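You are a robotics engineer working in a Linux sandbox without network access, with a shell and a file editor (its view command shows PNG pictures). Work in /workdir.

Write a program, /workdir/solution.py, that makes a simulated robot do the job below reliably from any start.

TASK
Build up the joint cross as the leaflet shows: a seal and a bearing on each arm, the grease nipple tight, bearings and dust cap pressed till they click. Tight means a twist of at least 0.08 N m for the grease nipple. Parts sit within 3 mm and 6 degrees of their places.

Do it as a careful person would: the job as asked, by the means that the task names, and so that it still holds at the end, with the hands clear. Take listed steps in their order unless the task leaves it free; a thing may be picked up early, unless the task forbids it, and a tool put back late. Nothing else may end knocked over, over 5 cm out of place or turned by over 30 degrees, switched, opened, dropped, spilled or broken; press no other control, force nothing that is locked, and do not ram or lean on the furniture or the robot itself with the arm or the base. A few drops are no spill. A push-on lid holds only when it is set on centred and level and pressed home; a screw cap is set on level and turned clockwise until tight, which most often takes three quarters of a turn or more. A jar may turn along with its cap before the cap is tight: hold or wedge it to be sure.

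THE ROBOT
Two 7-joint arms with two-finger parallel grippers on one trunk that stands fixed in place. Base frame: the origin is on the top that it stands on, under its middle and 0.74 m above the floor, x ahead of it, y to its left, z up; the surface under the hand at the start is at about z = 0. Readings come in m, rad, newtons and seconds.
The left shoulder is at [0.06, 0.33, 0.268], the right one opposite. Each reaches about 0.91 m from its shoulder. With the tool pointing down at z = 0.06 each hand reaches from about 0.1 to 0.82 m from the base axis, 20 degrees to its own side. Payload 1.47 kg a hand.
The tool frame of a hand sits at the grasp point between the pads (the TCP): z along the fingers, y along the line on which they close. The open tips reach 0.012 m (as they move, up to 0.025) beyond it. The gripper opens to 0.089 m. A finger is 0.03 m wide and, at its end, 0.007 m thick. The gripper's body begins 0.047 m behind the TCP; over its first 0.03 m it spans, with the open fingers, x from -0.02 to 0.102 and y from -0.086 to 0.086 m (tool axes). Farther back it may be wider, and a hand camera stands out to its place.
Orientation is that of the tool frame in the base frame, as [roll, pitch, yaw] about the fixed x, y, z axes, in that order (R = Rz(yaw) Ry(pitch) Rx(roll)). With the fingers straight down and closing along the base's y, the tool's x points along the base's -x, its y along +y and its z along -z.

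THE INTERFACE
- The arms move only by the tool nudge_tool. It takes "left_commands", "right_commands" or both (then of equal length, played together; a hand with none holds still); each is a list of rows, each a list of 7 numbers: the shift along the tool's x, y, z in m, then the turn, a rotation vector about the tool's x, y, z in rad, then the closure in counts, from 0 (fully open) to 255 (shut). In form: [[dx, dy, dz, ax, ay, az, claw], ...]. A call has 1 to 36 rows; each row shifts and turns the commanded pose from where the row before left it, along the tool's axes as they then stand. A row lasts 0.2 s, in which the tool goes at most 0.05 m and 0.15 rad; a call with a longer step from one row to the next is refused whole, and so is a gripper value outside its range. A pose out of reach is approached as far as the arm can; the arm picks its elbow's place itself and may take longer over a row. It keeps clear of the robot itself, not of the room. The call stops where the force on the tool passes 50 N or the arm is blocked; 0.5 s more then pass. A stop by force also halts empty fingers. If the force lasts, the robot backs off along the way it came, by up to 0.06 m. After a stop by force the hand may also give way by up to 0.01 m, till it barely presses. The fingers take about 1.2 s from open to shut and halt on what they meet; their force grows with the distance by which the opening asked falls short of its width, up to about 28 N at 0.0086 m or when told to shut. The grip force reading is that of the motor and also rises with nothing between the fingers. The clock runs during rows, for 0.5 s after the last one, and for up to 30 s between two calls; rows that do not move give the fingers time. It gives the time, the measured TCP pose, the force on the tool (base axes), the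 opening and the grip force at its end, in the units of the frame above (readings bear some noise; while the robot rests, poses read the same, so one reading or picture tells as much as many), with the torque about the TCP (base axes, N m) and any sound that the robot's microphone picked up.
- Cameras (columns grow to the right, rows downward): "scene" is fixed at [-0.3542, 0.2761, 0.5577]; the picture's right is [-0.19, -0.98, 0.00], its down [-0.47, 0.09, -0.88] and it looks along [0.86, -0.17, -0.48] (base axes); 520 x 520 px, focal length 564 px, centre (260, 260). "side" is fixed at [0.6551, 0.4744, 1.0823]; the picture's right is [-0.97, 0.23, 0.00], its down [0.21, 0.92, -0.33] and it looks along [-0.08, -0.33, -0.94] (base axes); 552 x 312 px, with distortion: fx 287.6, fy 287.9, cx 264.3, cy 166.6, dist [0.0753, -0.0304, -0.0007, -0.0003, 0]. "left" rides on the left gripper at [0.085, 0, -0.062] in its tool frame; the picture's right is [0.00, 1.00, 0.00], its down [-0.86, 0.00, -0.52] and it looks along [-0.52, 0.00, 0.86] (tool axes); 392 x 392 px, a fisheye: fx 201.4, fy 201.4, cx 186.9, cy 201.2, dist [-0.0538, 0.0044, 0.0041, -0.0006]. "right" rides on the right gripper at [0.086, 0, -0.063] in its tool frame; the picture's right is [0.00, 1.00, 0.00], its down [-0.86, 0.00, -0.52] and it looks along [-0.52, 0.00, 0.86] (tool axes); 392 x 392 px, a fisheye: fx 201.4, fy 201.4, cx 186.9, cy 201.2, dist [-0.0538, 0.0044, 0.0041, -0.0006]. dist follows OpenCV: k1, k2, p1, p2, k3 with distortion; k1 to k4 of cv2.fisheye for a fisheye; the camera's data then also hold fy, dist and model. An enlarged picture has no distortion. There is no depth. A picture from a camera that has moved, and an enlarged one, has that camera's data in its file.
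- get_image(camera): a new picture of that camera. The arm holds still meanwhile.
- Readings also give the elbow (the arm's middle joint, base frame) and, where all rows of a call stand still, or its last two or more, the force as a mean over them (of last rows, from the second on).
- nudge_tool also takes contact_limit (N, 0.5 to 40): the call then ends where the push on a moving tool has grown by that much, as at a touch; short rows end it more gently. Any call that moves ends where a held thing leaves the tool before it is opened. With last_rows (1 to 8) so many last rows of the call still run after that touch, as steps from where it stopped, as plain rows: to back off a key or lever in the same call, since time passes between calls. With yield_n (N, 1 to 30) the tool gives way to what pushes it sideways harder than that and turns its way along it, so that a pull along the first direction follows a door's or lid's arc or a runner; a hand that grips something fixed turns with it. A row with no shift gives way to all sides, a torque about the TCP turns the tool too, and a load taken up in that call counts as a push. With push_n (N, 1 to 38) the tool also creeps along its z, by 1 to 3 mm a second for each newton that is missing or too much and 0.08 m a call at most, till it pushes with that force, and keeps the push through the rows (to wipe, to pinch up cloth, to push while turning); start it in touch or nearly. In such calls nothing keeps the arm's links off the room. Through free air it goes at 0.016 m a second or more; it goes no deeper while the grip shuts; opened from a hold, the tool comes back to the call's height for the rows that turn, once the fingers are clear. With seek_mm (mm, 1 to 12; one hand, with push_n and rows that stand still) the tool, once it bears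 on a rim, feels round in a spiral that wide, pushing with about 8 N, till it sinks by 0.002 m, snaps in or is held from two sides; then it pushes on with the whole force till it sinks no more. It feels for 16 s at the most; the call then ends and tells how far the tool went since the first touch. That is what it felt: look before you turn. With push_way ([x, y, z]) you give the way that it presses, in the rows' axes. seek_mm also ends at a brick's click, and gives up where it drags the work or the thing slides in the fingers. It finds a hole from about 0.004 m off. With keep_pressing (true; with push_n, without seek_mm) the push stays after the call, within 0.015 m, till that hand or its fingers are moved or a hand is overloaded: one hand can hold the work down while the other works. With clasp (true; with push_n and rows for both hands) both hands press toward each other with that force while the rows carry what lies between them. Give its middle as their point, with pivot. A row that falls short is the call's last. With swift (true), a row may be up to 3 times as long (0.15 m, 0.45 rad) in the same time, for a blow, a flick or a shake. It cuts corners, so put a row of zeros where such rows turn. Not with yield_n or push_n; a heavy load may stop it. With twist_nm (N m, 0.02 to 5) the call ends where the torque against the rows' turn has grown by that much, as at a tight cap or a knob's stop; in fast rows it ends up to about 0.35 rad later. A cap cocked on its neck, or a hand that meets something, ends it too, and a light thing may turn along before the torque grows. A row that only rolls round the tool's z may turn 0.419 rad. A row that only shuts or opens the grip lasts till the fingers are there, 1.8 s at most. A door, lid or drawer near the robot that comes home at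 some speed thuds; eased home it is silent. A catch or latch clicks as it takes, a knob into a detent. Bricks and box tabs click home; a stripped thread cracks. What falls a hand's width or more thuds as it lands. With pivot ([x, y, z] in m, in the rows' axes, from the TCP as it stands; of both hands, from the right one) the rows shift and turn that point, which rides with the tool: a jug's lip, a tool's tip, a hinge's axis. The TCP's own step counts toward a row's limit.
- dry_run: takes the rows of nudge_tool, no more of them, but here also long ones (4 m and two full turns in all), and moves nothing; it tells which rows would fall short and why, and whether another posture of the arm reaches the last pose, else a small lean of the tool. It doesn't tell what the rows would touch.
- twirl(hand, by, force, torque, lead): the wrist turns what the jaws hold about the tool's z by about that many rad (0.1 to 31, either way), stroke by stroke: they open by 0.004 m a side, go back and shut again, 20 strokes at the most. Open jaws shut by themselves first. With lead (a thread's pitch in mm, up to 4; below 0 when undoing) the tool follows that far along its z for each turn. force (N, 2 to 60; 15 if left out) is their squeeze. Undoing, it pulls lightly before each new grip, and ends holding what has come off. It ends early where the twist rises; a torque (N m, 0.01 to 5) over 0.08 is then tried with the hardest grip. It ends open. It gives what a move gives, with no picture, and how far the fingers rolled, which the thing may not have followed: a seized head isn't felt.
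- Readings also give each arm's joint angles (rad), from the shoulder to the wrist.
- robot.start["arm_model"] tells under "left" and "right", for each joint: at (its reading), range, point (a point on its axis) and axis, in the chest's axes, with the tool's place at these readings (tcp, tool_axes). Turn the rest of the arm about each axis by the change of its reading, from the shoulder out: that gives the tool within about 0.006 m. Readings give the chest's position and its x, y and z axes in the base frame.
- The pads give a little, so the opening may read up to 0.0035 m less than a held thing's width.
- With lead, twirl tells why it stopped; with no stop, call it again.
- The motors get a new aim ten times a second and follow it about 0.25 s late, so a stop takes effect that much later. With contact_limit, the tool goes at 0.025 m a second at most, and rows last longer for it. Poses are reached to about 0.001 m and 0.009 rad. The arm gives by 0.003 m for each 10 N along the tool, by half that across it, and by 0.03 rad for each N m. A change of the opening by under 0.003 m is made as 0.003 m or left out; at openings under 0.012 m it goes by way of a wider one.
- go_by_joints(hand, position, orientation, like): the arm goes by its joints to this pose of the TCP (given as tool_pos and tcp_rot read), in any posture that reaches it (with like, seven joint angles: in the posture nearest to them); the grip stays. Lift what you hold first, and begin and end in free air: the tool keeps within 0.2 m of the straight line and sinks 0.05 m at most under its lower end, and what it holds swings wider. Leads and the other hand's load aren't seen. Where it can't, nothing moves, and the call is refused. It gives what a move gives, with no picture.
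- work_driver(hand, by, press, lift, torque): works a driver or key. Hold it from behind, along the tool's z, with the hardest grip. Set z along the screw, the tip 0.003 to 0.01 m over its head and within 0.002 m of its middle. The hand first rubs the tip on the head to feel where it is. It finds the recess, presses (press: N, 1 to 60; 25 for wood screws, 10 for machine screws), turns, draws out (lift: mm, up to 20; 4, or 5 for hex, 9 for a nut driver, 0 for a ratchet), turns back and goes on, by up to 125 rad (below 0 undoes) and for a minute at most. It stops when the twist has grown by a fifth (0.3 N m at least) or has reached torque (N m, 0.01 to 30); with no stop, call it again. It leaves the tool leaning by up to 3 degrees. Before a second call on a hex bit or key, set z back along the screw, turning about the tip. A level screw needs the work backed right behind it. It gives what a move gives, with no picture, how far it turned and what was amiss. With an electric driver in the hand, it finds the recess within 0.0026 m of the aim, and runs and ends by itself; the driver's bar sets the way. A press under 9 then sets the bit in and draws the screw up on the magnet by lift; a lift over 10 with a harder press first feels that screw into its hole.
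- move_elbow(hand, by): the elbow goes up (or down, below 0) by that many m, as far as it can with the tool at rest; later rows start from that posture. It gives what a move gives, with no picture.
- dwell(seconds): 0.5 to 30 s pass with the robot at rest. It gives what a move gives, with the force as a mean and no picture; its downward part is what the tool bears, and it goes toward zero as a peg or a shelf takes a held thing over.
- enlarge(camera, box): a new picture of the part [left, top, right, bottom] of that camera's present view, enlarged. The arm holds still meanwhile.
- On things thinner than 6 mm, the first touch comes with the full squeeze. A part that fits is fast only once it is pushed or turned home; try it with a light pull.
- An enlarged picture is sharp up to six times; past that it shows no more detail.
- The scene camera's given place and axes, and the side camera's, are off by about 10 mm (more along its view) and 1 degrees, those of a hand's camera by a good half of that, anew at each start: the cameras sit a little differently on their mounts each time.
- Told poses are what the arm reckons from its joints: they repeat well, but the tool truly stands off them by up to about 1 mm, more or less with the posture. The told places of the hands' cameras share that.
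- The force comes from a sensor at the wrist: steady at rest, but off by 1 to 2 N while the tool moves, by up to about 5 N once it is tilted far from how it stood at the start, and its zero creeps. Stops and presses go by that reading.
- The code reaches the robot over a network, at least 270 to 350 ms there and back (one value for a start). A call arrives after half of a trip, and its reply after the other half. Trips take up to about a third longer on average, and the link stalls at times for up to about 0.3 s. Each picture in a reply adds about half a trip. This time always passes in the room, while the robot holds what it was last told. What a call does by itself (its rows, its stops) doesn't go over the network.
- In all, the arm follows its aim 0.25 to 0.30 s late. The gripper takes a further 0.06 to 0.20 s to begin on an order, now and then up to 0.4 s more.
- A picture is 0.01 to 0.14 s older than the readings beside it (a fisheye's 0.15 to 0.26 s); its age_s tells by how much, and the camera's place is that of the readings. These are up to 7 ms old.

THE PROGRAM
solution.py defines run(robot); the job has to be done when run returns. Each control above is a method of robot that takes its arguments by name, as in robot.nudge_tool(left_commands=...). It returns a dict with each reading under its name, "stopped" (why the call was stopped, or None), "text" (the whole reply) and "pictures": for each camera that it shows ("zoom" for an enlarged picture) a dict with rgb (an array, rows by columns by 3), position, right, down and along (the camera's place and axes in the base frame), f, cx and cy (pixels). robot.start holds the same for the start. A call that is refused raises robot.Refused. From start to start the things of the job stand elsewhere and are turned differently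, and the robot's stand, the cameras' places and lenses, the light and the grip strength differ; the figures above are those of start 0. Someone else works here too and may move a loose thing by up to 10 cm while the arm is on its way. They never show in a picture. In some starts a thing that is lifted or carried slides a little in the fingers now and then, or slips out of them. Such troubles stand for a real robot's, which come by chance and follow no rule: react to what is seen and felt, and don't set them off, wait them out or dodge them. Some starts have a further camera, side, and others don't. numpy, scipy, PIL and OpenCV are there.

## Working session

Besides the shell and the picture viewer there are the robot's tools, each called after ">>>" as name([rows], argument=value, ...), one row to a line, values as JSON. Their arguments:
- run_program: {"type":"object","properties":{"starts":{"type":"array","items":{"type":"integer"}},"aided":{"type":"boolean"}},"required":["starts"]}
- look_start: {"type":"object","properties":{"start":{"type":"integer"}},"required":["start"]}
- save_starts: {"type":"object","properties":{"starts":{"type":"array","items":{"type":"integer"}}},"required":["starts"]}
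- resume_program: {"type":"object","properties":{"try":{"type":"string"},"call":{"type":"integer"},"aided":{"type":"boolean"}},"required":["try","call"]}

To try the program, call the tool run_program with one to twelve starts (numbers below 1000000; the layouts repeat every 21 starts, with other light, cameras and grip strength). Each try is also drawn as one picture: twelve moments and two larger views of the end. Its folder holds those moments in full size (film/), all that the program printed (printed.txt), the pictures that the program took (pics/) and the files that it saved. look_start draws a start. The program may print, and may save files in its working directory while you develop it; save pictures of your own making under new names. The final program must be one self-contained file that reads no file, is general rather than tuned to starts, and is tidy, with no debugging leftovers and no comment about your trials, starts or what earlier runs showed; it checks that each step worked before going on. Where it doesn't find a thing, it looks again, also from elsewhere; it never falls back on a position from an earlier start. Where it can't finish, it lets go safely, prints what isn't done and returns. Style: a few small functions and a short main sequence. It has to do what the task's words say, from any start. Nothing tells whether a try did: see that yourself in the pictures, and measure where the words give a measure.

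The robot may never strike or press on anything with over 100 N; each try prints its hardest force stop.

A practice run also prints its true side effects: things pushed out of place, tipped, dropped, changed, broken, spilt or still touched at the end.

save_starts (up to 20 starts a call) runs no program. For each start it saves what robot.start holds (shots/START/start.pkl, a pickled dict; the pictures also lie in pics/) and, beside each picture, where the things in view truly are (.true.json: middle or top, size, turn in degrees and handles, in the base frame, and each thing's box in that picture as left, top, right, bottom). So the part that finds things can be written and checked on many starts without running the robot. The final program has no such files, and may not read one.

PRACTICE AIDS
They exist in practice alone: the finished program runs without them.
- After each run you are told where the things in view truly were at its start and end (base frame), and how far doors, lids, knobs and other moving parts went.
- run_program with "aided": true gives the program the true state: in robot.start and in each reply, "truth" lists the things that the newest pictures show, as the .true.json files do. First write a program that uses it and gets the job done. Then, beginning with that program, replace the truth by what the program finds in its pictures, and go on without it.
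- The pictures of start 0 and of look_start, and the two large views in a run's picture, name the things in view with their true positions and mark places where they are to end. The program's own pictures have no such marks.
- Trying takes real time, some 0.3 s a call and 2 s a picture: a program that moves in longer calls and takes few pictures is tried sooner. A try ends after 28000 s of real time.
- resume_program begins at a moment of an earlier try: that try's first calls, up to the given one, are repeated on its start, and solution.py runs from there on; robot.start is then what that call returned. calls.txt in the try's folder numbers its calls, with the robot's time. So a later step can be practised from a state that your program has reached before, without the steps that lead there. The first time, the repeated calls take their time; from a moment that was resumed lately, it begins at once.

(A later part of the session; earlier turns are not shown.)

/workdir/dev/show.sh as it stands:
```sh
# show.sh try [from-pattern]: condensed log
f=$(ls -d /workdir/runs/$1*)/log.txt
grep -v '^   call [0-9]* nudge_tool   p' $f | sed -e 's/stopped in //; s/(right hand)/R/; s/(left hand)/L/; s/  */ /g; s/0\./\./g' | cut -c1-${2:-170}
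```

```bash
cd /workdir; cat src/d_arm.py; cat src/b_kinematics.py
```

```text
# ---------------------------------------------------------------- moving an arm

class Arm:
    """One arm with its latest readings.

    `aim` is the pose that it was last told to keep, `bias` what its told places are off by, and `idle` the
    force that it last felt in free air. It may have a `part` in a `hold`, at the pose `held` in the tool frame.
    """

    def __init__(self, robot, side):
        self.robot, self.side = robot, side
        self.claw, self.mount, self.lens = 0, MOUNT, robot.start['pictures'][side]
        self.bias, self.calibrated, self.clicks = np.zeros(3), False, 0
        self.parking = self.idle = self.part = self.held = self.hold = None
        self.read(robot.start)
        self.aim = self.pose

    def read(self, reply):
        def reading(name):
            return np.array(reply[f'{self.side}_{name}'], float)

        self.pose = pose(reading('tool_pos') + self.bias, Rotation.from_euler('xyz', reading('tcp_rot')).as_rotvec())
        self.q, self.width = reading('joint angles'), float(reading('grip_width'))
        self.force, self.torque = reading('wrist_force'), reading('wrist_torque')
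        self.stopped, self.text = reply.get('stopped'), reply.get('text', '')
        self.clicks += 'snap' in (reply.get('heard') or '')

    def hand(self):
        return np.vstack([hand_balls(self.width)] + ([moved(self.held, self.part.kind.balls)] if self.part else []))

    def balls(self, q=None):
        middles, radii = arm_balls(self.side, self.q if q is None else q, self.hand())
        return np.c_[middles[0], radii]

    def close_up(self, place, radius):
        """An enlarged picture of the ball of this radius round a place."""
        wide = View(self.lens, self)
        pixel, far = wide.project(place)
        if not np.isfinite(far):
            raise Trouble('the place to be looked at is out of view')
        half = max(self.lens['f'] * radius / far, wide.size[0] / 12)
        box = np.clip(np.r_[pixel - half, pixel + half], 0, wide.size[0]).round().astype(int).tolist()
        return View(self.robot.enlarge(camera=self.side, box=box)['pictures']['zoom'], self)

    def rows(self, steps, **options):
        rows = [[*map(float, step), self.claw] for step in steps]
        self.read(self.robot.nudge_tool(**{self.side + '_commands': rows}, **options))
        if self.stopped or 'push_n' in options or 'yield_n' in options or 'out of reach' in self.text:
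            self.aim = self.pose

    def slide(self, goal, step=.02, rest=0, **options):
        """Goes straight to the goal. Tells whether it got there with no stop."""
        start, shift, turn = self.aim, goal[:3, 3] - self.aim[:3, 3], turn_of(inv(self.aim) @ goal)
        n = min(int(max(norm(shift) / step, norm(turn) / .12)) + 1, 36 - rest)
        steps = [np.r_[shift / n @ (start @ pose(turn=turn * i / n))[:3, :3], turn / n] for i in range(n)]
        self.aim = goal
        self.rows(steps + [np.zeros(6)] * rest, **options)
        return not self.stopped and norm(self.pose[:3, 3] - goal[:3, 3]) < .008

    def settle(self, goal):
        """Comes to rest at a pose in free air, and makes up for what the aim is off by."""
        for _ in range(3):
            self.slide(goal, rest=2)
            miss = inv(self.pose) @ goal
            if norm(miss[:3, 3]) < .0005 and norm(turn_of(miss)) < .012:
                break
            self.aim = self.pose
        self.idle = self.force

    def feel(self, goal, way, force):
        """Goes on from rest by small steps, giving way sideways, till a click or a force. Gives how far short it ended."""
        clicks = self.clicks
        for _ in range(30):
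            felt, short = self.force - self.idle, (goal - self.pose)[:3, 3] @ way
            push = -felt @ way
            if short < .0005 or push > force or self.clicks > clicks or self.stopped:
                break
            ahead, aside = min(short + .0003, .0003 * (force + 2 - push), .004), felt + push * way
            self.slide(shifted(self.aim, ahead * way + .0003 * aside * ramp(norm(aside) - 1.2, 1)), step=.002)
        return short

    def ease_off(self, way):
        self.slide(shifted(self.pose, -.0005 * way), step=.004)

    def holding(self):
        return self.part is not None and self.width > .002 and abs(self.width - self.hold.width) < .0042

    def rest(self):
        self.read(self.robot.dwell(seconds=.6))

    def grip(self, width):
        self.claw = int(np.clip(round(255 * (1 - width / OPEN)), 0, 255))
        self.rows([np.zeros(6)])

    def swing(self, q):
        """Goes by the joints to a posture, in stages short enough to keep to the way checked."""
        stages = np.linspace(self.q, q, 9)
        way = tool_poses(self.side, stages)
        bulge = norm(way[:, :3, 3] - np.linspace(way[0, :3, 3], way[-1, :3, 3], 9), axis=1).max()
        if bulge > .045 or np.abs(q - self.q)[:6].max() > 1.5:
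            self.swing(stages[4])
            return self.swing(q)
        self.read(self.robot.go_by_joints(
            hand=self.side, position=way[-1, :3, 3].tolist(), like=q.tolist(),
            orientation=Rotation.from_matrix(way[-1, :3, :3]).as_euler('xyz').tolist()))
        self.aim = self.pose if self.stopped else shifted(way[-1], self.bias)
        if self.stopped:
            raise Trouble(f'the {self.side} arm was stopped on its way')


# ---------------------------------------------------------------- the arms' kinematics and bulk

# The right arm, in modified DH terms (a, alpha, d). The left one is its mirror image.
LINKS = [pose([a, 0, 0], [np.radians(alpha), 0, 0]) @ pose([0, 0, d]) for a, alpha, d in (
    (0, 0, .268), (0, -90, 0), (0, 90, .293), (.0525, 90, 0), (.0775, 90, .3425), (0, 90, 0), (.076, -90, .097))]
SENSE = np.array([1, 1, 1, -1, 1, 1, 1])
LOWEST = np.array([-3.0, -1.95, -3.0, 0.42, -3.0, -1.55, -2.97])
HIGHEST = np.array([3.0, 2.0, 3.0, 3.05, 3.0, 3.0, 2.97])
SHOULDER = np.array([.06, -.33, .268])
MIRROR = {'right': np.eye(4), 'left': np.diag([1., -1, 1, 1])}
LINK_BALLS = [chain(*nodes, gap=.05) for nodes in (
    [(0, 0, -.21, .055), (0, 0, 0, .055), (0, .068, 0, .055)],
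    [(0, 0, .07, .057), (0, -.11, .068, .057), (0, -.11, 0, .057), (0, -.19, 0, .057)],
    [(0, 0, -.1, .052), (.052, .02, 0, .052), (.05, -.07, 0, .052)],
    [(0, 0, .066, .054), (.08, -.074, .065, .054), (.078, -.08, 0, .054), (.0775, -.18, 0, .054)],
    [(0, 0, -.17, .048), (0, .042, -.12, .04), (0, .068, -.065, .037), (0, .058, 0, .043)],
    [(0, 0, -.05, .046), (0, 0, .01, .049), (.076, -.005, 0, .047), (.076, .08, 0, .046)])]
MAST = [solid(pose([0, 0, .04]), .05, .042), solid(pose([-.03, 0, .09]), .093, .027, .013),
        solid(pose([-.015, 0, .1], -.32 * Y) @ pose(.45 * Z), .032, .45), solid(pose([-.3, 0, .93]), .08, .11, .07)]
TRUNK_BALLS = np.vstack([chain((0, 0, .04, .055), (-.015, 0, .1, .03), (-.3, 0, .95, .03), gap=.03), (.06, .33, .02, .075), (.06, -.33, .02, .075)])
OPEN = .0887


def tip_reach(width):
    """How far the finger tips stand beyond the TCP at this opening."""
    return np.sqrt(.055 ** 2 - (width / 2 - .009) ** 2) - .0299


def hand_balls(width):
    """The gripper and its camera as balls (x, y, z, radius) in the tool frame."""
    tip, half = tip_reach(width), width / 2
    finger = [(x, half + r, tip - back, r) for back, r, n in ((.0035, .0035, 5), (.01, .0035, 5), (.019, .006, 3), (.03, .007, 3))
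              for x in np.linspace(r - .015, .015 - r, n)]
    finger += [(x, half + y, tip - .0015, .0015) for x in (-.0135, .0135) for y in (.0015, .0055)]
    finger += [(0, half + .014, tip - .043, .018), (0, half + .026, tip - .062, .019), (0, .047 + half / 2, -.07, .019),
               (0, .02, -.07, .029)]
    body = [(0, 0, -.1, .043), (0, 0, -.13, .046), (.086, 0, -.064, .028), (.07, 0, -.1, .024), (.05, 0, -.125, .022),
            (-.045, 0, -.11, .018)]
    return np.vstack([finger, np.multiply(finger, [1, -1, 1, 1]), body])


def link_poses(q):
    """Poses of the right arm's seven links and of its tool, for rows of joint angles."""
    angles = np.atleast_2d(q) * SENSE + np.pi * (SENSE < 0)
    T, spin, out = pose(SHOULDER * [1, 1, 0]), np.tile(np.eye(4), (len(angles), 1, 1)), []
    for link, c, s in zip(LINKS, np.cos(angles.T), np.sin(angles.T)):
        spin[:, 0, 0], spin[:, 0, 1], spin[:, 1, 0], spin[:, 1, 1] = c, -s, s, c
        T = T @ link @ spin
        out.append(T)
    return out + [T @ pose(.15 * Z)]


def tool_poses(side, q):
    return MIRROR[side] @ link_poses(q)[-1] @ MIRROR[side]


def arm_balls(side, q, hand):
    """Middles (one set for each row of angles) and radii of the balls that cover an arm."""
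    T, M = link_poses(q), MIRROR[side]
    middles = [carry(M @ link, balls[:, :3]) for link, balls in zip(T, LINK_BALLS)] + [carry(M @ T[-1] @ M, hand[:, :3])]
    return np.concatenate(middles, 1), np.concatenate([balls[:, 3] for balls in LINK_BALLS + [hand]])


def clearance(side, q, hand, solids):
    """For each row of angles, the least gaps round the arm, the hand's body, and the fingers with their load."""
    middles, radii = arm_balls(side, q, hand)
    link = np.repeat(np.arange(7), [len(balls) for balls in LINK_BALLS + [hand]])
    bulky = (radii > .017) & (np.arange(len(radii)) >= 5)
    gaps = np.minimum(distance(solids, middles, .1), middles[..., 2]) - radii
    i, j = np.nonzero(bulky & (link >= 5) & (link - link[:, None] >= 3) & (radii[:, None] > .017))
    own = norm(middles[:, i] - middles[:, j], axis=2) - radii[i] - radii[j]
    return np.c_[np.minimum(gaps[:, bulky & (link < 6)].min(1), own.min(1)), gaps[:, bulky & (link == 6)].min(1), gaps[:, radii <= .017].min(1)]


def reach(side, goals, q, rounds=18):
    """Joint angles near q for each goal, with the elbow's joint kept, and whether they reach it."""
    goals, q, free = MIRROR[side] @ goals @ MIRROR[side], np.array(q, float), [0, 1, 3, 4, 5]
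    for step in range(rounds + 1):
        T = link_poses(q)
        place, way = T[-1][:, :3, 3], T[-1][:, :3, 2]
        miss = np.c_[goals[:, :3, 3] - place, .25 * (goals[:, :3, 2] - way)]
        if step == rounds:
            break
        axes = np.stack([T[j][:, :3, 2] * SENSE[j] for j in free], 1)
        levers = place[:, None] - np.stack([T[j][:, :3, 3] for j in free], 1)
        J = np.concatenate([np.cross(axes, levers), .25 * np.cross(axes, way[:, None])], 2)
        move = np.linalg.solve(J @ J.transpose(0, 2, 1) + 1e-4 * np.eye(5), J @ miss[..., None])[..., 0]
        q[:, free] += move / np.maximum(1, 2 * np.abs(move).max(1, keepdims=True))
        q[:, :6] = np.clip(q[:, :6], LOWEST[:6], HIGHEST[:6])
    across = np.einsum('ni,nij->jn', goals[:, :3, 0], T[-1][:, :3, :2])
    q[:, 6] = (q[:, 6] + np.arctan2(across[1], across[0]) + np.pi) % (2 * np.pi) - np.pi
    return q, (norm(miss, axis=1) < 5e-4) & (np.abs(q[:, 6]) < HIGHEST[6])


def postures(side, goals):
    """Many postures for each goal: the goals' indices and the joint angles."""
    shapes = np.array(list(product([0, -.35, .35, -.75, .75], [(0, 1.3), (1.5, 1.3), (-1.5, 1.3), (0, -.5)])), object)
    index = np.repeat(np.arange(len(goals)), len(shapes))
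    wrist = carry(MIRROR[side], goals[index, :3, 3] - .2 * goals[index, :3, 2]) - SHOULDER
    far = np.hypot(wrist[:, 0], wrist[:, 1])
    elbow, (roll, bend) = np.tile(shapes[:, 0], len(goals)).astype(float), np.tile(np.stack(shapes[:, 1]), (len(goals), 1)).T
    seeds = np.c_[np.arctan2(wrist[:, 1], wrist[:, 0]) - elbow, 2 * far - .7, elbow, 3.2 - 3 * far, roll, bend, 0 * far]
    q, ok = reach(side, goals[index], np.clip(seeds, LOWEST, HIGHEST))
    index, q = index[ok], q[ok]
    single = np.unique(np.c_[index, np.round(q * 4)], axis=0, return_index=True)[1]
    return index[single], q[single]


def route(side, start, goal, hand, solids, margin=.03):
    """Joint angles to pass through from start to goal (a lazy road map), or None."""
    weight = np.array([1, 1, .8, .8, .4, .4, .2])
    ends = np.array([start, goal])
    tight = clearance(side, ends, hand, solids) - .002

    def free(q):
        wanted = np.minimum(margin, (tight + .03 * cdist(q * weight, ends * weight)[..., None]).min(1))
        return (clearance(side, q, hand, solids) >= wanted).all(1)

    def passable(a, b):
        return free(np.linspace(a, b, int(norm((a - b) * weight) / .025) + 3)).all()

    random, nodes, judged = np.random.default_rng(0), ends, {}
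    for spread in (0, .25, .45, .45, .8):
        if spread:
            along = random.uniform(-.3, 1.3, (400, 1)).clip(0, 1)
            new = start + along * (goal - start) + random.normal(size=(400, 7)) * spread * random.uniform(.1, 1.3, (400, 1))
            new = np.clip(new, LOWEST, HIGHEST)
            nodes = np.vstack([nodes, new[free(new)][:150]])
        cost = cdist(nodes * weight, nodes * weight) ** 2 + .05
        for _ in range(100):
            for (i, j), ok in judged.items():
                cost[i, j] = cost[j, i] = cost[i, j] if ok else np.inf
            before = dijkstra(cost, indices=1, return_predecessors=True)[1]
            if before[0] < 0:
                break
            path = [0]
            while path[-1] != 1:
                path.append(before[path[-1]])
            for i, j in set(zip(path, path[1:])) - set(judged):
                judged[i, j] = passable(nodes[i], nodes[j])
            if all(judged[leg] for leg in zip(path, path[1:])):
                stops = [0]
                while stops[-1] != 1:
                    stops.append(next(j for j in path[::-1] if judged.get((stops[-1], j)) or passable(nodes[stops[-1]], nodes[j])))
                return nodes[stops]
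    return None


def ways(side, paths, hand, solids):
    """Postures in which an arm can follow each path (a row of poses): index, first angles, cost."""
    paths, least, ample = np.array(paths), np.array([.01, .003, .0004]), np.array([.04, .015, .004])
    middles = carry(paths, hand[:, :3])
    index = np.nonzero((np.minimum(distance(solids, middles, .05), middles[..., 2]) > hand[:, 3]).all((1, 2)))[0]
    if not len(index):
        return index, np.zeros((0, 7)), np.zeros(0)
    which, q = postures(side, paths[index, -1])
    index, gaps, strain = index[which], np.tile(ample, (len(q), 1)), np.zeros(len(q))
    for goals in paths.transpose(1, 0, 2, 3)[::-1]:
        if len(q):
            new, ok = reach(side, goals[index], q, rounds=7)
            gaps = np.minimum(gaps, clearance(side, new, hand, solids))
            strain = np.maximum(strain, np.maximum(.8 - new[:, 3], 0) + np.maximum(.35 - np.abs(new[:, 5]), 0))
            ok &= (np.abs(new - q).max(1) < .9) & (gaps > least).all(1)
            index, q, gaps, strain = index[ok], new[ok], gaps[ok], strain[ok]
    return index, q, (1 - gaps / ample) @ [2, .8, .8] + strain + .4 * np.abs(q[:, 2]) + .1 * np.abs(q[:, 4]) + .3 * (q[:, 5] < 0)
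```

```bash
cd /workdir; for s in 106 69 70 85 83 75; do echo "== $s"; sh dev/show.sh 033_start$s 150 | grep -B1 -A1 -E "fingers missed|does not go on"; done; echo; for d in runs/033_*; do echo $d; grep -E "take .* grease nipple hold" $d/log.txt | cut -c1-120; done
```

```text
== 106
[42 t86] take right grease nipple hold 3 tilt 31 aside .00
the fingers missed the grease nipple
[48 t100] recover !!!!
== 69
[382 t640] take right grease nipple hold 1 tilt 0 aside .00
the fingers missed the grease nipple
[388 t654] recover !!!!
== 70
[399 t662] take right grease nipple hold 0 tilt 5 aside .00
the fingers missed the grease nipple
[404 t674] recover !!!!
== 85
[54 t108] take right grease nipple hold 3 tilt 31 aside .00
the fingers missed the grease nipple
[58 t120] recover !!!!
--
 #80 put_on cross found .37 at [ .2698 .0446 -. ] moved [-.2 -.2 -. ] turn [ . . -.] 
the grease nipple does not go on
[658 t1240] recover !!!!
== 83
[433 t786] take left grease nipple hold 3 tilt 14 aside .00
the fingers missed the grease nipple
[437 t798] recover !!!!
--
 call 454 nudge_tool row 1 L: the held thing left the to p [ .1 -.2361 .0352] F [1.4, .2, .9] w .0
the fingers missed the grease nipple
[455 t836] recover !!!!
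== 75
 #68 put_on cross found .32 at [ .2556 -.3302 . ] moved [-.3 .3 . ] turn [. . .] 
the grease nipple does not go on
[424 t758] recover !!!!
--
 #78 put_on cross found .31 at [ .2553 -.3304 . ] moved [-.5 .2 . ] turn [. . .] 
the grease nipple does not go on
[489 t866] recover !!!!
--
 #88 put_on cross found .31 at [ .2554 -.3305 -. ] moved [-.4 .1 -. ] turn [. . .] 
the grease nipple does not go on
[555 t974] recover !!!!

runs/033_start106
[42 t86] take right grease nipple hold 3 tilt 31 aside 0.00
[93 t188] take right grease nipple hold 0 tilt 5 aside 0.00
[601 t1080] take left grease nipple hold 4 tilt 65 aside 0.00
runs/033_start67
[375 t636] take right grease nipple hold 2 tilt 31 aside 0.00
[400 t683] take right grease nipple hold 0 tilt 5 aside 0.00
runs/033_start69
[382 t640] take right grease nipple hold 1 tilt 0 aside 0.00
[400 t672] take right grease nipple hold 0 tilt 5 aside 0.00
runs/033_start70
[43 t79] take right grease nipple hold 2 tilt 5 aside 0.00
[399 t662] take right grease nipple hold 0 tilt 5 aside 0.00
[416 t694] take right grease nipple hold 1 tilt 0 aside 0.00
[441 t736] take right grease nipple hold 0 tilt 5 aside 0.00
runs/033_start71
[43 t88] take right grease nipple hold 2 tilt 5 aside 0.00
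[453 t786] take right grease nipple hold 0 tilt 5 aside 0.00
runs/033_start72
[40 t76] take left grease nipple hold 2 tilt 0 aside 0.00
runs/033_start74
[42 t85] take right grease nipple hold 1 tilt 0 aside 0.00
[415 t719] take right grease nipple hold 0 tilt 5 aside 0.00
runs/033_start75
[381 t682] take right grease nipple hold 0 tilt 5 aside 0.00
[447 t793] take right grease nipple hold 0 tilt 5 aside 0.00
[512 t901] take right grease nipple hold 0 tilt 5 aside 0.00
[578 t1010] take right grease nipple hold 0 tilt 5 aside 0.00
runs/033_start76
[45 t93] take right grease nipple hold 0 tilt 5 aside 0.00
[438 t749] take right grease nipple hold 0 tilt 5 aside 0.00
runs/033_start81
[498 t909] take right grease nipple hold 0 tilt 5 aside 0.00
runs/033_start83
[433 t786] take left grease nipple hold 3 tilt 14 aside 0.00
[449 t821] take left grease nipple hold 3 tilt 25 aside 0.00
runs/033_start85
[54 t108] take right grease nipple hold 3 tilt 31 aside 0.00
[101 t207] take right grease nipple hold 2 tilt 0 aside 0.00
[616 t1168] take left grease nipple hold 4 tilt 65 aside 0.00
[680 t1275] take left grease nipple hold 4 tilt 65 aside 0.00
```

```bash
cd /workdir; cat dev/wrap.py | head -120; for p in "69 376 389" "70 393 405" "106 42 49" "85 54 59" "83 433 456"; do set -- $p; echo "== $1"; awk -v a=$2 -v b=$3 '/^   call [0-9]+/{n=$2} n>=a && n<=b' runs/033_start$1/log.txt | sed -e 's/  */ /g; s/0\./\./g' | cut -c1-150; done
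```

```text
# ---- development logging
import pickle, time, sys
np.set_printoptions(precision=4, suppress=True, linewidth=200)
_out = open('log.txt', 'w')
_print = print
def print(*a, **k): _print(*a, **k, file=_out, flush=True)
_LOG, _T, _TRUTH = [], [0], [[]]
def _pack(v): return dict(data=v.data, tool=v.tool if v.arm else None, mount=v.arm.mount if v.arm else None, fingers=v.fingers, depth=v.depth.astype('f2') if v.depth.min() < 9 else None)
def _name(model): return next((k.name for k in (SEAL, BEARING, NIPPLE, CAP, CRADLE, HOLDER) if k.model is model), 'cross')
def _err(name, T):
    c = [t for t in _TRUTH[0] if name in t['name'] and 'cradle' not in t['name'] and 'holder' not in t['name']]
    if not c: return ''
    t = min(c, key=lambda t: norm(t['centre'] - T[:3, 3])); return 'truth-fit %s' % (1000 * (t['centre'] - T[:3, 3])).round(1)
_fit, _best, _depth = fit, best_fit, [0]
def _note(model, T, views, slack, blockers, axes, R, found, k):
    print('   #%d %s %s found %.2f at %s moved %s turn %s %s' % (len(_LOG), sys._getframe(2).f_code.co_name.replace('<genexpr>', 'track'), _name(model), found, R[:3, 3], (1000 * (R - T)[:3, 3] @ axes[:3, :3]).round(1), (turn_of(R @ inv(T)) @ axes[:3, :3]).round(3), _err(_name(model), R)))
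    if _name(model) == 'cross' and views[0].light.min() >= 100: return
    _LOG.append(dict(name=_name(model), T=T, views=[_pack(v) for v in views], slack=slack, blockers=blockers, axes=axes, R=R, found=found, k=k))
def fit(model, T, views, slack, blockers=(), axes=np.eye(4), **k):
    r = _fit(model, T, views, slack, blockers, axes, **k)
    if not _depth[0]:
        _note(model, T, views, slack, blockers, axes, r[0], r[2], k)
        if 'mount_slack' in k: print('   mount', (views[0].arm.mount @ r[1])[:3, 3], turn_of(views[0].arm.mount @ r[1]))
    return r
def best_fit(model, guesses, views, slack, blockers, axes=np.eye(4), *a):
    _depth[0] = 1; r = _best(model, guesses, views, slack, blockers, axes, *a); _depth[0] = 0
    _note(model, guesses[0], views, slack, blockers, axes, r[0], r[1], {}); return r
_spot = Job.spot
def _sp(job, kind, views, places, *a, **k):
    r = _spot(job, kind, views, places, *a, **k); print('   spot', kind.kind.name, '%.2f' % r[1], r[0][:3, 3].round(3), 'x', r[0][:3, 0].round(2), 'z', r[0][:3, 2].round(2)); return r
Job.spot = _sp
class _Spy:
    def __init__(s, r): s.r, s.start, s.Refused, s.n = r, r.start, r.Refused, 0
    def __getattr__(s, name):
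        def call(**k):
            s.n += 1
            try: r = getattr(s.r, name)(**k)
            except s.r.Refused as e: print('   REFUSED', s.n, name, str(e)[:150], np.round(k.get('like', 0), 2)); raise
            _T[0] = r.get('t', _T[0]); _TRUTH[0] = r.get('truth', _TRUTH[0])
            extra = {a: b for a, b in r.items() if a not in ('stopped', 'text', 't', 'truth', 'pictures') and not a.startswith(('left_', 'right_', 'chest', 'stopped in', 'stops so', 'left joints', 'right joints', 'head'))}
            side = k.get('hand') or ('left' if 'left_commands' in k else 'right')
            if 'camera' not in k and (r.get('stopped') or extra or 'contact_limit' in k and k['contact_limit'] != 12 and 'V' in _OPT):
                print('   call', s.n, name, (r.get('stopped') or '').replace('stopped in ','').replace('the force on the tool ','')[:45], str(extra or '')[:150], 'p', np.array(r[side + '_tool_pos']), 'F', r[side + '_wrist_force'], 'w', r[side + '_grip_width'])
            if name == 'go_by_joints':
                d = np.abs(np.array(r[side + '_joint angles']) - k['like']).max()
                if d > .25: print('   posture off', s.n, np.round(k['like'], 2), r[side + '_joint angles'])
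            _N[0] = s.n
            return r
        return call
_N, _OPT = [0], 'V'
def _trace(name, fmt):
    f = globals()[name]
    def g(*a):
        print('[%d t%.0f] %s %s' % (_N[0], _T[0], name, fmt(*a))); return f(*a)
    globals()[name] = g
_trace('take', lambda arm, part, hold, path: '%s %s hold %d tilt %d aside %.2f' % (arm.side, part.kind.name, [h is hold for h in part.kind.holds].index(True), np.degrees(tilt(path[2])), norm((path[3] - path[2])[:2, 3])))
_trace('put_on', lambda job, arm: 'w %.4f' % arm.width); _trace('set_down', lambda job, arm, *a: 'w %.4f' % arm.width)
_trace('drag', lambda job, thing, shifts: '%s at %s by %s' % (thing.kind.name, thing.pose[:3, 3], shifts[0])); _trace('push_home', lambda job, part: ''); _trace('screw_tight', lambda job, part: ''); _trace('mount', lambda job, part: '==== ' + part.kind.name); _trace('clear_away', lambda job, part: '===='); _trace('recover', lambda job: '!!!!')
_run = run
def run(robot):
    t = time.process_time()
    try: _run(_Spy(robot))
    except Exception:
        import traceback; print(traceback.format_exc())
    finally:
        pickle.dump(_LOG, open('log.pkl', 'wb')); print('END calls', _N[0], 't', _T[0], 'cpu', round(time.process_time() - t))
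== 69
 call 386 nudge_tool p [ .5733 -.3437 .0267] F [-.2, -.6, .6] w .0296
the fingers missed the grease nipple
[388 t654] recover !!!!
== 70
 call 402 nudge_tool p [ .5272 -.2368 .0277] F [-.5, -.3, -.9] w .0296
the fingers missed the grease nipple
[404 t674] recover !!!!
== 106
 call 46 nudge_tool p [.1738 .0258 .0325] F [-.3, 2.2, .9] w .0309
the fingers missed the grease nipple
[48 t100] recover !!!!
== 85
 call 56 nudge_tool p [.1738 .0257 .0323] F [.1, -.1, .4] w .0304
the fingers missed the grease nipple
[58 t120] recover !!!!
== 83
 call 435 nudge_tool p [ .1084 -.2218 .0313] F [.8, -.4, .3] w .0308
the fingers missed the grease nipple
[437 t798] recover !!!!
 call 439 nudge_tool p [ .1059 -.2102 .0793] F [.7, -.3, .2] w .0308
[439 t803] mount ==== grease nipple
 spot holder 1.18 [ .232 -.247 . ] x [ .33 -.94 . ] z [. . 1.]
 #75 track holder found .48 at [ .2483 -.2478 . ] moved [-.4 .9 . ] turn [ . . -.002] 
 #76 track holder found .39 at [ .2284 -.2458 . ] moved [-3.5 .8 . ] turn [. . .011] 
 spot grease nipple 1.01 [ .101 -.242 .009] x [. . 1.] z [-.05 -1. . ]
 #77 sight grease nipple found .71 at [ .1005 -.243 .0085] moved [-.9 -1.4 . ] turn [. . .537] 
 spot grease nipple .94 [ .102 -.239 .009] x [. . 1.] z [ .39 -.92 . ]
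 #78 sight grease nipple found .66 at [ .1005 -.2431 .0085] moved [-. -.1 . ] turn [. . .003] 
[449 t821] take left grease nipple hold 3 tilt 25 aside .00
 call 453 nudge_tool p [ .0993 -.2366 .0336] F [1.2, -.2, .2] w .0308
 call 454 nudge_tool row 1 (left hand): the held thing left the to p [ .1 -.2361 .0352] F [1.4, .2, .9] w .0
the fingers missed the grease nipple
[455 t836] recover !!!!
```

```bash
cd /workdir; ls runs/033_start69 runs/033_start69/pics | head -30; sed -n 384,390p runs/033_start69/calls.txt | cut -c1-400; echo; sh dev/show.sh 033_start69 150 | sed -n '/^\[37[0-9]/,/^\[41/p'; sh dev/show.sh 033_start70 150 | sed -n '/^\[39[0-9]/,/^\[45/p'
```

```text
runs/033_start69:
calls.txt
film
film.png
log.pkl
log.txt
pics
printed.txt
solution.py

runs/033_start69/pics:
000_left.json
000_left.png
000_right.json
000_right.png
000_scene.json
000_scene.png
000_side.json
000_side.png
008_right.json
008_right.png
011_zoom.json
011_zoom.png
015_zoom.json
015_zoom.png
020_zoom.json
020_zoom.png
023_zoom.json
023_zoom.png
027_zoom.json
384 644.9 s nudge_tool
385 646.4 s nudge_tool
386 650.9 s nudge_tool
387 652.5 s nudge_tool
388 654.2 s nudge_tool
389 655.6 s dwell
390 658.6 s nudge_tool

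[375 t630] mount ==== grease nipple
 spot holder 1.34 [ .544 -.465 . ] x [ .52 -.86 . ] z [. . 1.]
 #58 track holder found .72 at [ .5448 -.4635 . ] moved [-.4 . . ] turn [ . . -.003] 
 #59 track holder found .72 at [ .5448 -.4635 . ] moved [-.4 . . ] turn [ . . -.003] 
 spot grease nipple 1.07 [ .574 -.343 .008] x [. . 1.] z [ .63 -.77 . ]
 #60 sight grease nipple found .78 at [ .5728 -.3436 .0085] moved [-.1 .2 . ] turn [. . .001] 
[382 t640] take right grease nipple hold 1 tilt 0 aside .00
the fingers missed the grease nipple
[388 t654] recover !!!!
[390 t659] mount ==== grease nipple
 spot holder 1.34 [ .544 -.465 . ] x [ .52 -.85 . ] z [. . 1.]
 #61 track holder found .71 at [ .5447 -.4633 . ] moved [-.1 .2 . ] turn [ . . -.003] 
 #62 track holder found .71 at [ .5447 -.4633 . ] moved [-.1 .2 . ] turn [ . . -.003] 
 spot grease nipple .87 [ .603 -.44 .008] x [. . 1.] z [-.42 .91 . ]
 #63 sight grease nipple found .91 at [ .5976 -.44 .0085] moved [-5.7 -.4 . ] turn [. . .361] 
 spot holder 1.15 [ .541 -.454 . ] x [ .54 -.84 . ] z [. . 1.]
 #64 track holder found .59 at [ .5448 -.4633 . ] moved [.1 . . ] turn [ . . -.01] 
 #65 track holder found .59 at [ .5448 -.4633 . ] moved [.1 . . ] turn [ . . -.01] 
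 spot grease nipple .84 [ .596 -.434 .008] x [. . 1.] z [ .89 -.45 . ]
 #66 sight grease nipple found .71 at [ .5983 -.4401 .0085] moved [ .7 -. . ] turn [ . . -.005] 
[400 t672] take right grease nipple hold 0 tilt 5 aside .00
[407 t688] put_on w .0196
 #67 measure_held grease nipple found .74 at [ .4128 -.2647 .1386] moved [-.4 -.3 .7] turn [ .003 -.027 -.001] 
 #68 put_on cross found .44 at [ .4136 -.2661 -.0001] moved [-.1 -.9 -.1] turn [. . .] 
[424 t715] screw_tight 
 #69 short_of_seat grease nipple found .62 at [ .4139 -.2655 .1213] moved [ .4 .1 -3.8] turn [-.004 -.004 .011] 
 call 432 twirl {'fingers rolled': 16.005, 'strokes': 6} p [ .414 -.2651 .1417] F [.2, -.8, .6] w .026
 call 433 twirl the twist at the wrist rose to the torque ask {'fingers rolled': 8.814, 'strokes': 6} p [ .4135 -.2651 .1405] F [.3, -.3, .5] w .026
 #70 short_of_seat grease nipple found .58 at [ .4136 -.2651 .1176] moved [-.1 . -.1] turn [ .002 .002 -.056] 
[436 t831] mount ==== dust cap
 spot holder 1.29 [ .545 -.467 . ] x [ .54 -.84 . ] z [. . 1.]
 #71 track holder found .63 at [ .5453 -.4636 . ] moved [ .5 -.3 . ] turn [. . .018] 
 #72 track holder found .63 at [ .5453 -.4636 . ] moved [ .5 -.3 . ] turn [. . .018] 
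 #73 sight dust cap found .87 at [ .5579 -.484 .0335] moved [. . .] turn [ . . -.002] 
[441 t838] take right dust cap hold 0 tilt 0 aside .00
[446 t851] put_on w .0139
 #74 measure_held dust cap found .91 at [ .4131 -.2653 .1527] moved [ .3 -.3 .1] turn [-.002 -.007 -. ] 
 #75 put_on cross found .43 at [ .4138 -.2655 . ] moved [ .1 -.3 . ] turn [. . .] 
 call 457 nudge_tool {'heard': 'snap'} p [ .4142 -.2659 .1525] F [-3.2, -1.6, 1.7] w .0139
 #76 short_of_seat dust cap found .87 at [ .4134 -.2649 .1318] moved [-.4 -. -.6] turn [ .001 .002 -. ] 
END calls 465 t 884.2 cpu 44
[392 t653] mount ==== grease nipple
 spot grease nipple 1.07 [ .52 -.247 .008] x [. . 1.] z [-.71 -.71 . ]
 #56 sight grease nipple found .74 at [ .5186 -.2471 .0085] moved [-.1 1.4 . ] turn [. . .01] 
[399 t662] take right grease nipple hold 0 tilt 5 aside .00
the fingers missed the grease nipple
[404 t674] recover !!!!
[406 t678] mount ==== grease nipple
 spot grease nipple 1.07 [ .478 -.19 .008] x [. . 1.] z [-.7 -.71 . ]
 #57 sight grease nipple found .76 at [ .4754 -.1902 .0085] moved [-2.3 -.1 . ] turn [ . . -.007] 
 spot grease nipple 1.07 [ .476 -.191 .008] x [. . 1.] z [-.89 -.46 . ]
 #58 sight grease nipple found .80 at [ .4752 -.1907 .0085] moved [-.2 -.6 . ] turn [ . . -.009] 
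[416 t694] take right grease nipple hold 1 tilt 0 aside .00
[423 t709] set_down w .0197
 #59 measure_held grease nipple found .81 at [ .5183 -.2492 .0384] moved [.7 .3 .5] turn [ . -.012 -. ] 
 spot grease nipple 1.07 [ .52 -.247 .008] x [. . 1.] z [-.87 -.49 . ]
 #60 sight grease nipple found .76 at [ .5191 -.2476 .0085] moved [.4 .9 . ] turn [ . . -.001] 
[441 t736] take right grease nipple hold 0 tilt 5 aside .00
[448 t752] put_on w .0197
 #61 measure_held grease nipple found .79 at [ .6307 -.042 .1381] moved [-.6 .3 1.3] turn [-.001 -.032 .002] 
 #62 put_on cross found .28 at [ .6302 -.043 .0001] moved [.3 .5 .1] turn [ . . -.] 
[465 t780] screw_tight 
 #63 short_of_seat grease nipple found .57 at [ .6302 -.0436 .1205] moved [ .2 -.3 -3. ] turn [-. -. .001] 
 call 476 twirl {'fingers rolled': 16.005, 'strokes': 6} p [ .6299 -.0433 .1412] F [-.3, -.9, -.6] w .0287
 call 477 twirl the twist at the wrist rose to the torque ask {'fingers rolled': 8.692, 'strokes': 6} p [ .63 -.0432 .1398] F [-.6, -.4, -.9] w .0261
 #64 short_of_seat grease nipple found .52 at [ .6297 -.0434 .1175] moved [. .2 . ] turn [-.003 -.002 -.013] 
[480 t898] mount ==== dust cap
 spot holder 1.36 [ .702 -.215 . ] x [.93 .36 . ] z [. . 1.]
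 #65 track holder found .61 at [ .7007 -.2157 . ] moved [ .5 -2.1 . ] turn [. . .013] 
 #66 track holder found .61 at [ .7007 -.2157 . ] moved [ .5 -2.1 . ] turn [. . .013] 
 #67 sight dust cap found .81 at [ .7228 -.2074 .0335] moved [-.3 -.1 . ] turn [. . .002] 
[486 t906] take right dust cap hold 0 tilt 0 aside .00
[493 t922] put_on w .0136
 #68 measure_held dust cap found .99 at [ .6304 -.0428 .1554] moved [ .4 .2 -1. ] turn [ .001 -.001 -. ] 
 #69 put_on cross found .36 at [ .6296 -.0434 . ] moved [-.3 -. . ] turn [ . . -.] 
 call 506 nudge_tool {'heard': 'snap'} p [ .6292 -.0438 .1501] F [-2.4, -2.3, 11.3] w .0136
 #70 short_of_seat dust cap found .81 at [ .6303 -.0433 .1316] moved [-.1 -.3 -.4] turn [-.004 -.002 -. ] 
END calls 514 t 955.1 cpu 43
```

```bash
cd /workdir; for s in 72 74 83; do echo "== $s"; sh dev/show.sh 033_start$s 170 | grep -B3 -A12 -m1 -E "held thing left|cannot be carried"; done; cat dev/x_skew.py
```

```text
== 72
 #12 track cradle found .57 at [.5747 .0729 . ] moved [-.9 .4 . ] turn [. . .003] 
 #13 sight seal found .80 at [.6275 .1088 .037 ] moved [ .2 -.5 . ] turn [. . .031] 
[114 t198] take left seal hold 0 tilt 0 aside .00
 call 121 nudge_tool row 1 L: the held thing left the to p [.6283 .1088 .0923] F [-.5, -.4, .3] w .0
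[121 t212] put_on w .0000
the seal cannot be carried on
[121 t212] recover !!!!
[123 t216] mount ==== seal
 spot cradle .74 [.836 .079 . ] x [-.98 -.21 . ] z [. . 1.]
 #14 track cradle found .53 at [.8366 .0801 . ] moved [4.2 1.2 . ] turn [ . . -.005] 
 #15 track cradle found .53 at [.8366 .0801 . ] moved [4.2 1.2 . ] turn [ . . -.005] 
 spot cradle .99 [.574 .074 . ] x [-.99 .11 . ] z [. . 1.]
 #16 track cradle found .60 at [.5751 .0722 . ] moved [ .5 -.6 . ] turn [ . . -.001] 
 #17 track cradle found .60 at [.5751 .0722 . ] moved [ .5 -.6 . ] turn [ . . -.001] 
 spot seal .62 [.635 .109 .029] x [. . 1.] z [.21 .98 . ]
 spot cradle .62 [.573 .071 . ] x [-1. .07 . ] z [. . 1.]
== 74
 #58 sight grease nipple found .79 at [ .5215 -.2973 .0085] moved [ .4 -.8 . ] turn [. . .005] 
[415 t719] take right grease nipple hold 0 tilt 5 aside .00
[422 t735] put_on w .0196
 call 425 go_by_joints stopped R: the held thing left the {'stopped (right hand)': 'the held thing left the tool; the commanded pose is now the measured one'} p [ .6864 -
the right arm was stopped on its way
[425 t742] recover !!!!
[427 t746] mount ==== grease nipple
 spot cradle .77 [ .488 -.027 . ] x [ .88 -.47 . ] z [. . 1.]
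 #59 track cradle found .56 at [ .4873 -.0222 . ] moved [ .5 -. . ] turn [ . . -.005] 
 #60 track cradle found .56 at [ .4873 -.0222 . ] moved [ .5 -. . ] turn [ . . -.005] 
 spot holder .19 [ .905 -.183 . ] x [.44 .9 . ] z [. . 1.]
 spot grease nipple .26 [ .529 -.112 .008] x [. . 1.] z [-.53 .85 . ]
 spot cradle .74 [ .488 -.023 . ] x [-.88 .47 . ] z [. . 1.]
 #61 track cradle found .66 at [ .4878 -.0205 . ] moved [.5 1.7 . ] turn [ . . -.015] 
 #62 track cradle found .66 at [ .4878 -.0205 . ] moved [.5 1.7 . ] turn [ . . -.015] 
 spot holder 1.21 [ .861 -.247 . ] x [.97 .23 . ] z [. . 1.]
== 83
 #29 sight seal found .98 at [.2518 .4597 .037 ] moved [-.3 .4 . ] turn [ . . -.002] 
[196 t344] take left seal hold 0 tilt 0 aside .00
[203 t360] put_on w .0100
 call 204 go_by_joints stopped L: the held thing left the {'stopped (left hand)': 'the held thing left the tool; the commanded pose is now the measured one'} p [.327 .352
 posture off 204 [ .2 -.65 -. 2.72 .03 1.03 -.51] [-.099, -.717, .005, 2.793, .019, 1.037, -1.114]
the left arm was stopped on its way
[204 t362] recover !!!!
[206 t367] mount ==== seal
 spot leaflet .81 [.521 .2 . ] x [ .12 -.99 . ] z [. . 1.]
 spot cradle .55 [.295 .405 . ] x [ .04 -1. . ] z [. . 1.]
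 #30 track cradle found .63 at [.2944 .4108 . ] moved [.9 .3 . ] turn [ . . -.005] 
 #31 track cradle found .63 at [.2944 .4108 . ] moved [.9 .3 . ] turn [ . . -.005] 
 spot cradle .77 [.207 .149 . ] x [-.07 -1. . ] z [. . 1.]
 #32 track cradle found .74 at [.2032 .1484 . ] moved [-.4 .4 . ] turn [ . . -.001] 
 #33 track cradle found .74 at [.2032 .1484 . ] moved [-.4 .4 . ] turn [ . . -.001] 
 spot seal .64 [.391 .38 .029] x [. . 1.] z [-.8 .6 . ]


def run(robot):
    robot = _Spy(robot); job = Job(robot); job.survey(); take_stock(job)
    n = job.of_kind(NIPPLE)[0]; pick_up(job, n, False); set_down(job, job.arm); arm = job.arm
    out = open('x.txt', 'w')
    def true():
        job.look(arm.side); t = [t for t in _TRUTH[0] if t['name'] == 'grease nipple']
        return t[0] if t else None
    for skew, lean, aside in VARIANTS:
        try:
            if n.pose is None: job.seek(n)
            hold = Hold([pose(turn=skew * X) @ T for T in holds(-X, Y, .0235, (lean, .0064, aside))], 60, .036, .0235, .036, False)
            tools = [T @ t for t in hold.tools for T in spins(np.eye(4), 60) if tilt(n.pose @ T @ t) < abs(lean) + .1]
            k = job.go(arm, [pick_path(n.pose @ t, 0 * Z) for t in tools], .036, but=[n]); arm.grip(.036); arm.rest(); job.sight(arm, n)
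            P0 = n.pose; above, _, there, _, lifted = pick_path(n.pose @ tools[k], 0 * Z); t0 = true()
            arm.settle(above); arm.slide(there, step=.005, rest=2, contact_limit=10); arm.grip(0); w1 = arm.width; t1 = true()
            arm.slide(lifted, step=.008, rest=2); w2 = arm.width
            arm.slide(shifted(lifted, .06 * X), step=.03); arm.slide(lifted, step=.03); w3 = arm.width; t3 = true()
            arm.slide(shifted(there, .001 * Z), step=.008, rest=2); arm.grip(.036); arm.slide(above, step=.01)
            f = lambda t: t and (int(t['yaw'] - t0['yaw']), (1000 * (np.array(t['centre']) - t0['centre'])).round().tolist())
            _print(skew, lean, aside, 'w', w1, w2, w3, f(t1), f(t3), file=out, flush=True)
            job.inspect(n)
        except Trouble as e: _print(skew, lean, aside, e, file=out, flush=True); n.lose(P0)
VARIANTS = [(s, l, a) for l, a in ((0, -.015), (.45, -.0059), (-.45, .0059), (0, -.025)) for s in (.3, .55, .9)]
```

```bash
cd /workdir; grep -H -E "held thing left" runs/0{18,19,23,26,33}_*/log.txt | sed -e 's/runs\///; s/\/log.txt//; s/  */ /g; s/0\./\./g' | cut -c1-170
```

```text
018_start21: call 68 go_by_joints stopped (left hand): the held thing left the {'stopped (left hand)': 'the held thing left the tool; the commanded pose is now the measur
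018_start23: call 150 go_by_joints stopped (right hand): the held thing left the {'heard': 'thud, thud', 'stopped (right hand)': 'the held thing left the tool; the comman
018_start26: call 43 nudge_tool row 7 (left hand): the held thing left the to p [.3032 .1109 .1571] F [.0, -.3, .1] w .0
018_start26: call 119 nudge_tool row 3 (left hand): the held thing left the to p [.31 .1042 .1248] F [-.4, -.1, -.1] w .0
018_start31: call 64 go_by_joints stopped (right hand): the held thing left the {'heard': 'thud', 'stopped (right hand)': 'the held thing left the tool; the commanded pos
019_start26: call 424 nudge_tool row 9 (left hand): the held thing left the to p [ .1378 -.1371 .1006] F [-.1, -.2, -.3] w .0
023_start50: call 69 nudge_tool row 6 (right hand): the held thing left the t p [.5356 .0078 .1315] F [-.1, .0, .1] w .0
023_start51: call 47 nudge_tool row 8 (left hand): the held thing left the to p [ .4761 -.0456 .1 ] F [-.1, .3, -.1] w .0
026_start55: call 432 go_by_joints stopped (right hand): the held thing left the {'stopped (right hand)': 'the held thing left the tool; the commanded pose is now the mea
026_start56: call 60 nudge_tool row 7 (right hand): the held thing left the t p [ .1479 -.1449 .143 ] F [-.2, .0, .1] w .0
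026_start56: call 110 go_by_joints stopped (right hand): the held thing left the {'heard': 'thud', 'stopped (right hand)': 'the held thing left the tool; the commanded po
026_start56: call 175 nudge_tool row 5 (right hand): the held thing left the t p [ .4538 -.4483 .0693] F [.3, -.1, -.1] w .0
026_start56: call 240 go_by_joints stopped (right hand): the held thing left the {'stopped (right hand)': 'the held thing left the tool; the commanded pose is now the mea
026_start56: call 305 nudge_tool row 1 (right hand): the held thing left the t p [ .5293 -.4672 .0432] F [-.1, -.1, -.1] w .0
026_start56: call 554 nudge_tool row 8 (right hand): the held thing left the t p [ .491 -.4351 .1408] F [.0, .5, -.4] w .0
026_start59: call 50 nudge_tool row 8 (left hand): the held thing left the to p [.5318 .1437 .1555] F [-.1, -.1, -.9] w .0
026_start59: call 206 go_by_joints stopped (left hand): the held thing left the {'heard': 'thud', 'stopped (left hand)': 'the held thing left the tool; the commanded pose
026_start59: call 229 nudge_tool row 1 (left hand): the held thing left the to p [.4673 .1407 .0461] F [-.2, -.7, -.4] w .0
026_start61: call 158 go_by_joints stopped (right hand): the held thing left the {'heard': 'thud', 'stopped (right hand)': 'the held thing left the tool; the commanded po
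033_start72: call 121 nudge_tool row 1 (left hand): the held thing left the to p [.6283 .1088 .0923] F [-.5, -.4, .3] w .0
033_start72: call 251 go_by_joints stopped (left hand): the held thing left the {'heard': 'thud', 'stopped (left hand)': 'the held thing left the tool; the commanded pose
033_start74: call 425 go_by_joints stopped (right hand): the held thing left the {'stopped (right hand)': 'the held thing left the tool; the commanded pose is now the mea
033_start81: call 52 nudge_tool row 5 (left hand): the held thing left the to p [.5674 .0028 .1274] F [.1, .2, -.4] w .0
033_start81: call 203 nudge_tool row 5 (left hand): the held thing left the to p [.7354 .1568 .1215] F [-.4, .4, -.7] w .0
033_start83: call 204 go_by_joints stopped (left hand): the held thing left the {'stopped (left hand)': 'the held thing left the tool; the commanded pose is now the measu
033_start83: call 454 nudge_tool row 1 (left hand): the held thing left the to p [ .1 -.2361 .0352] F [1.4, .2, .9] w .0
```

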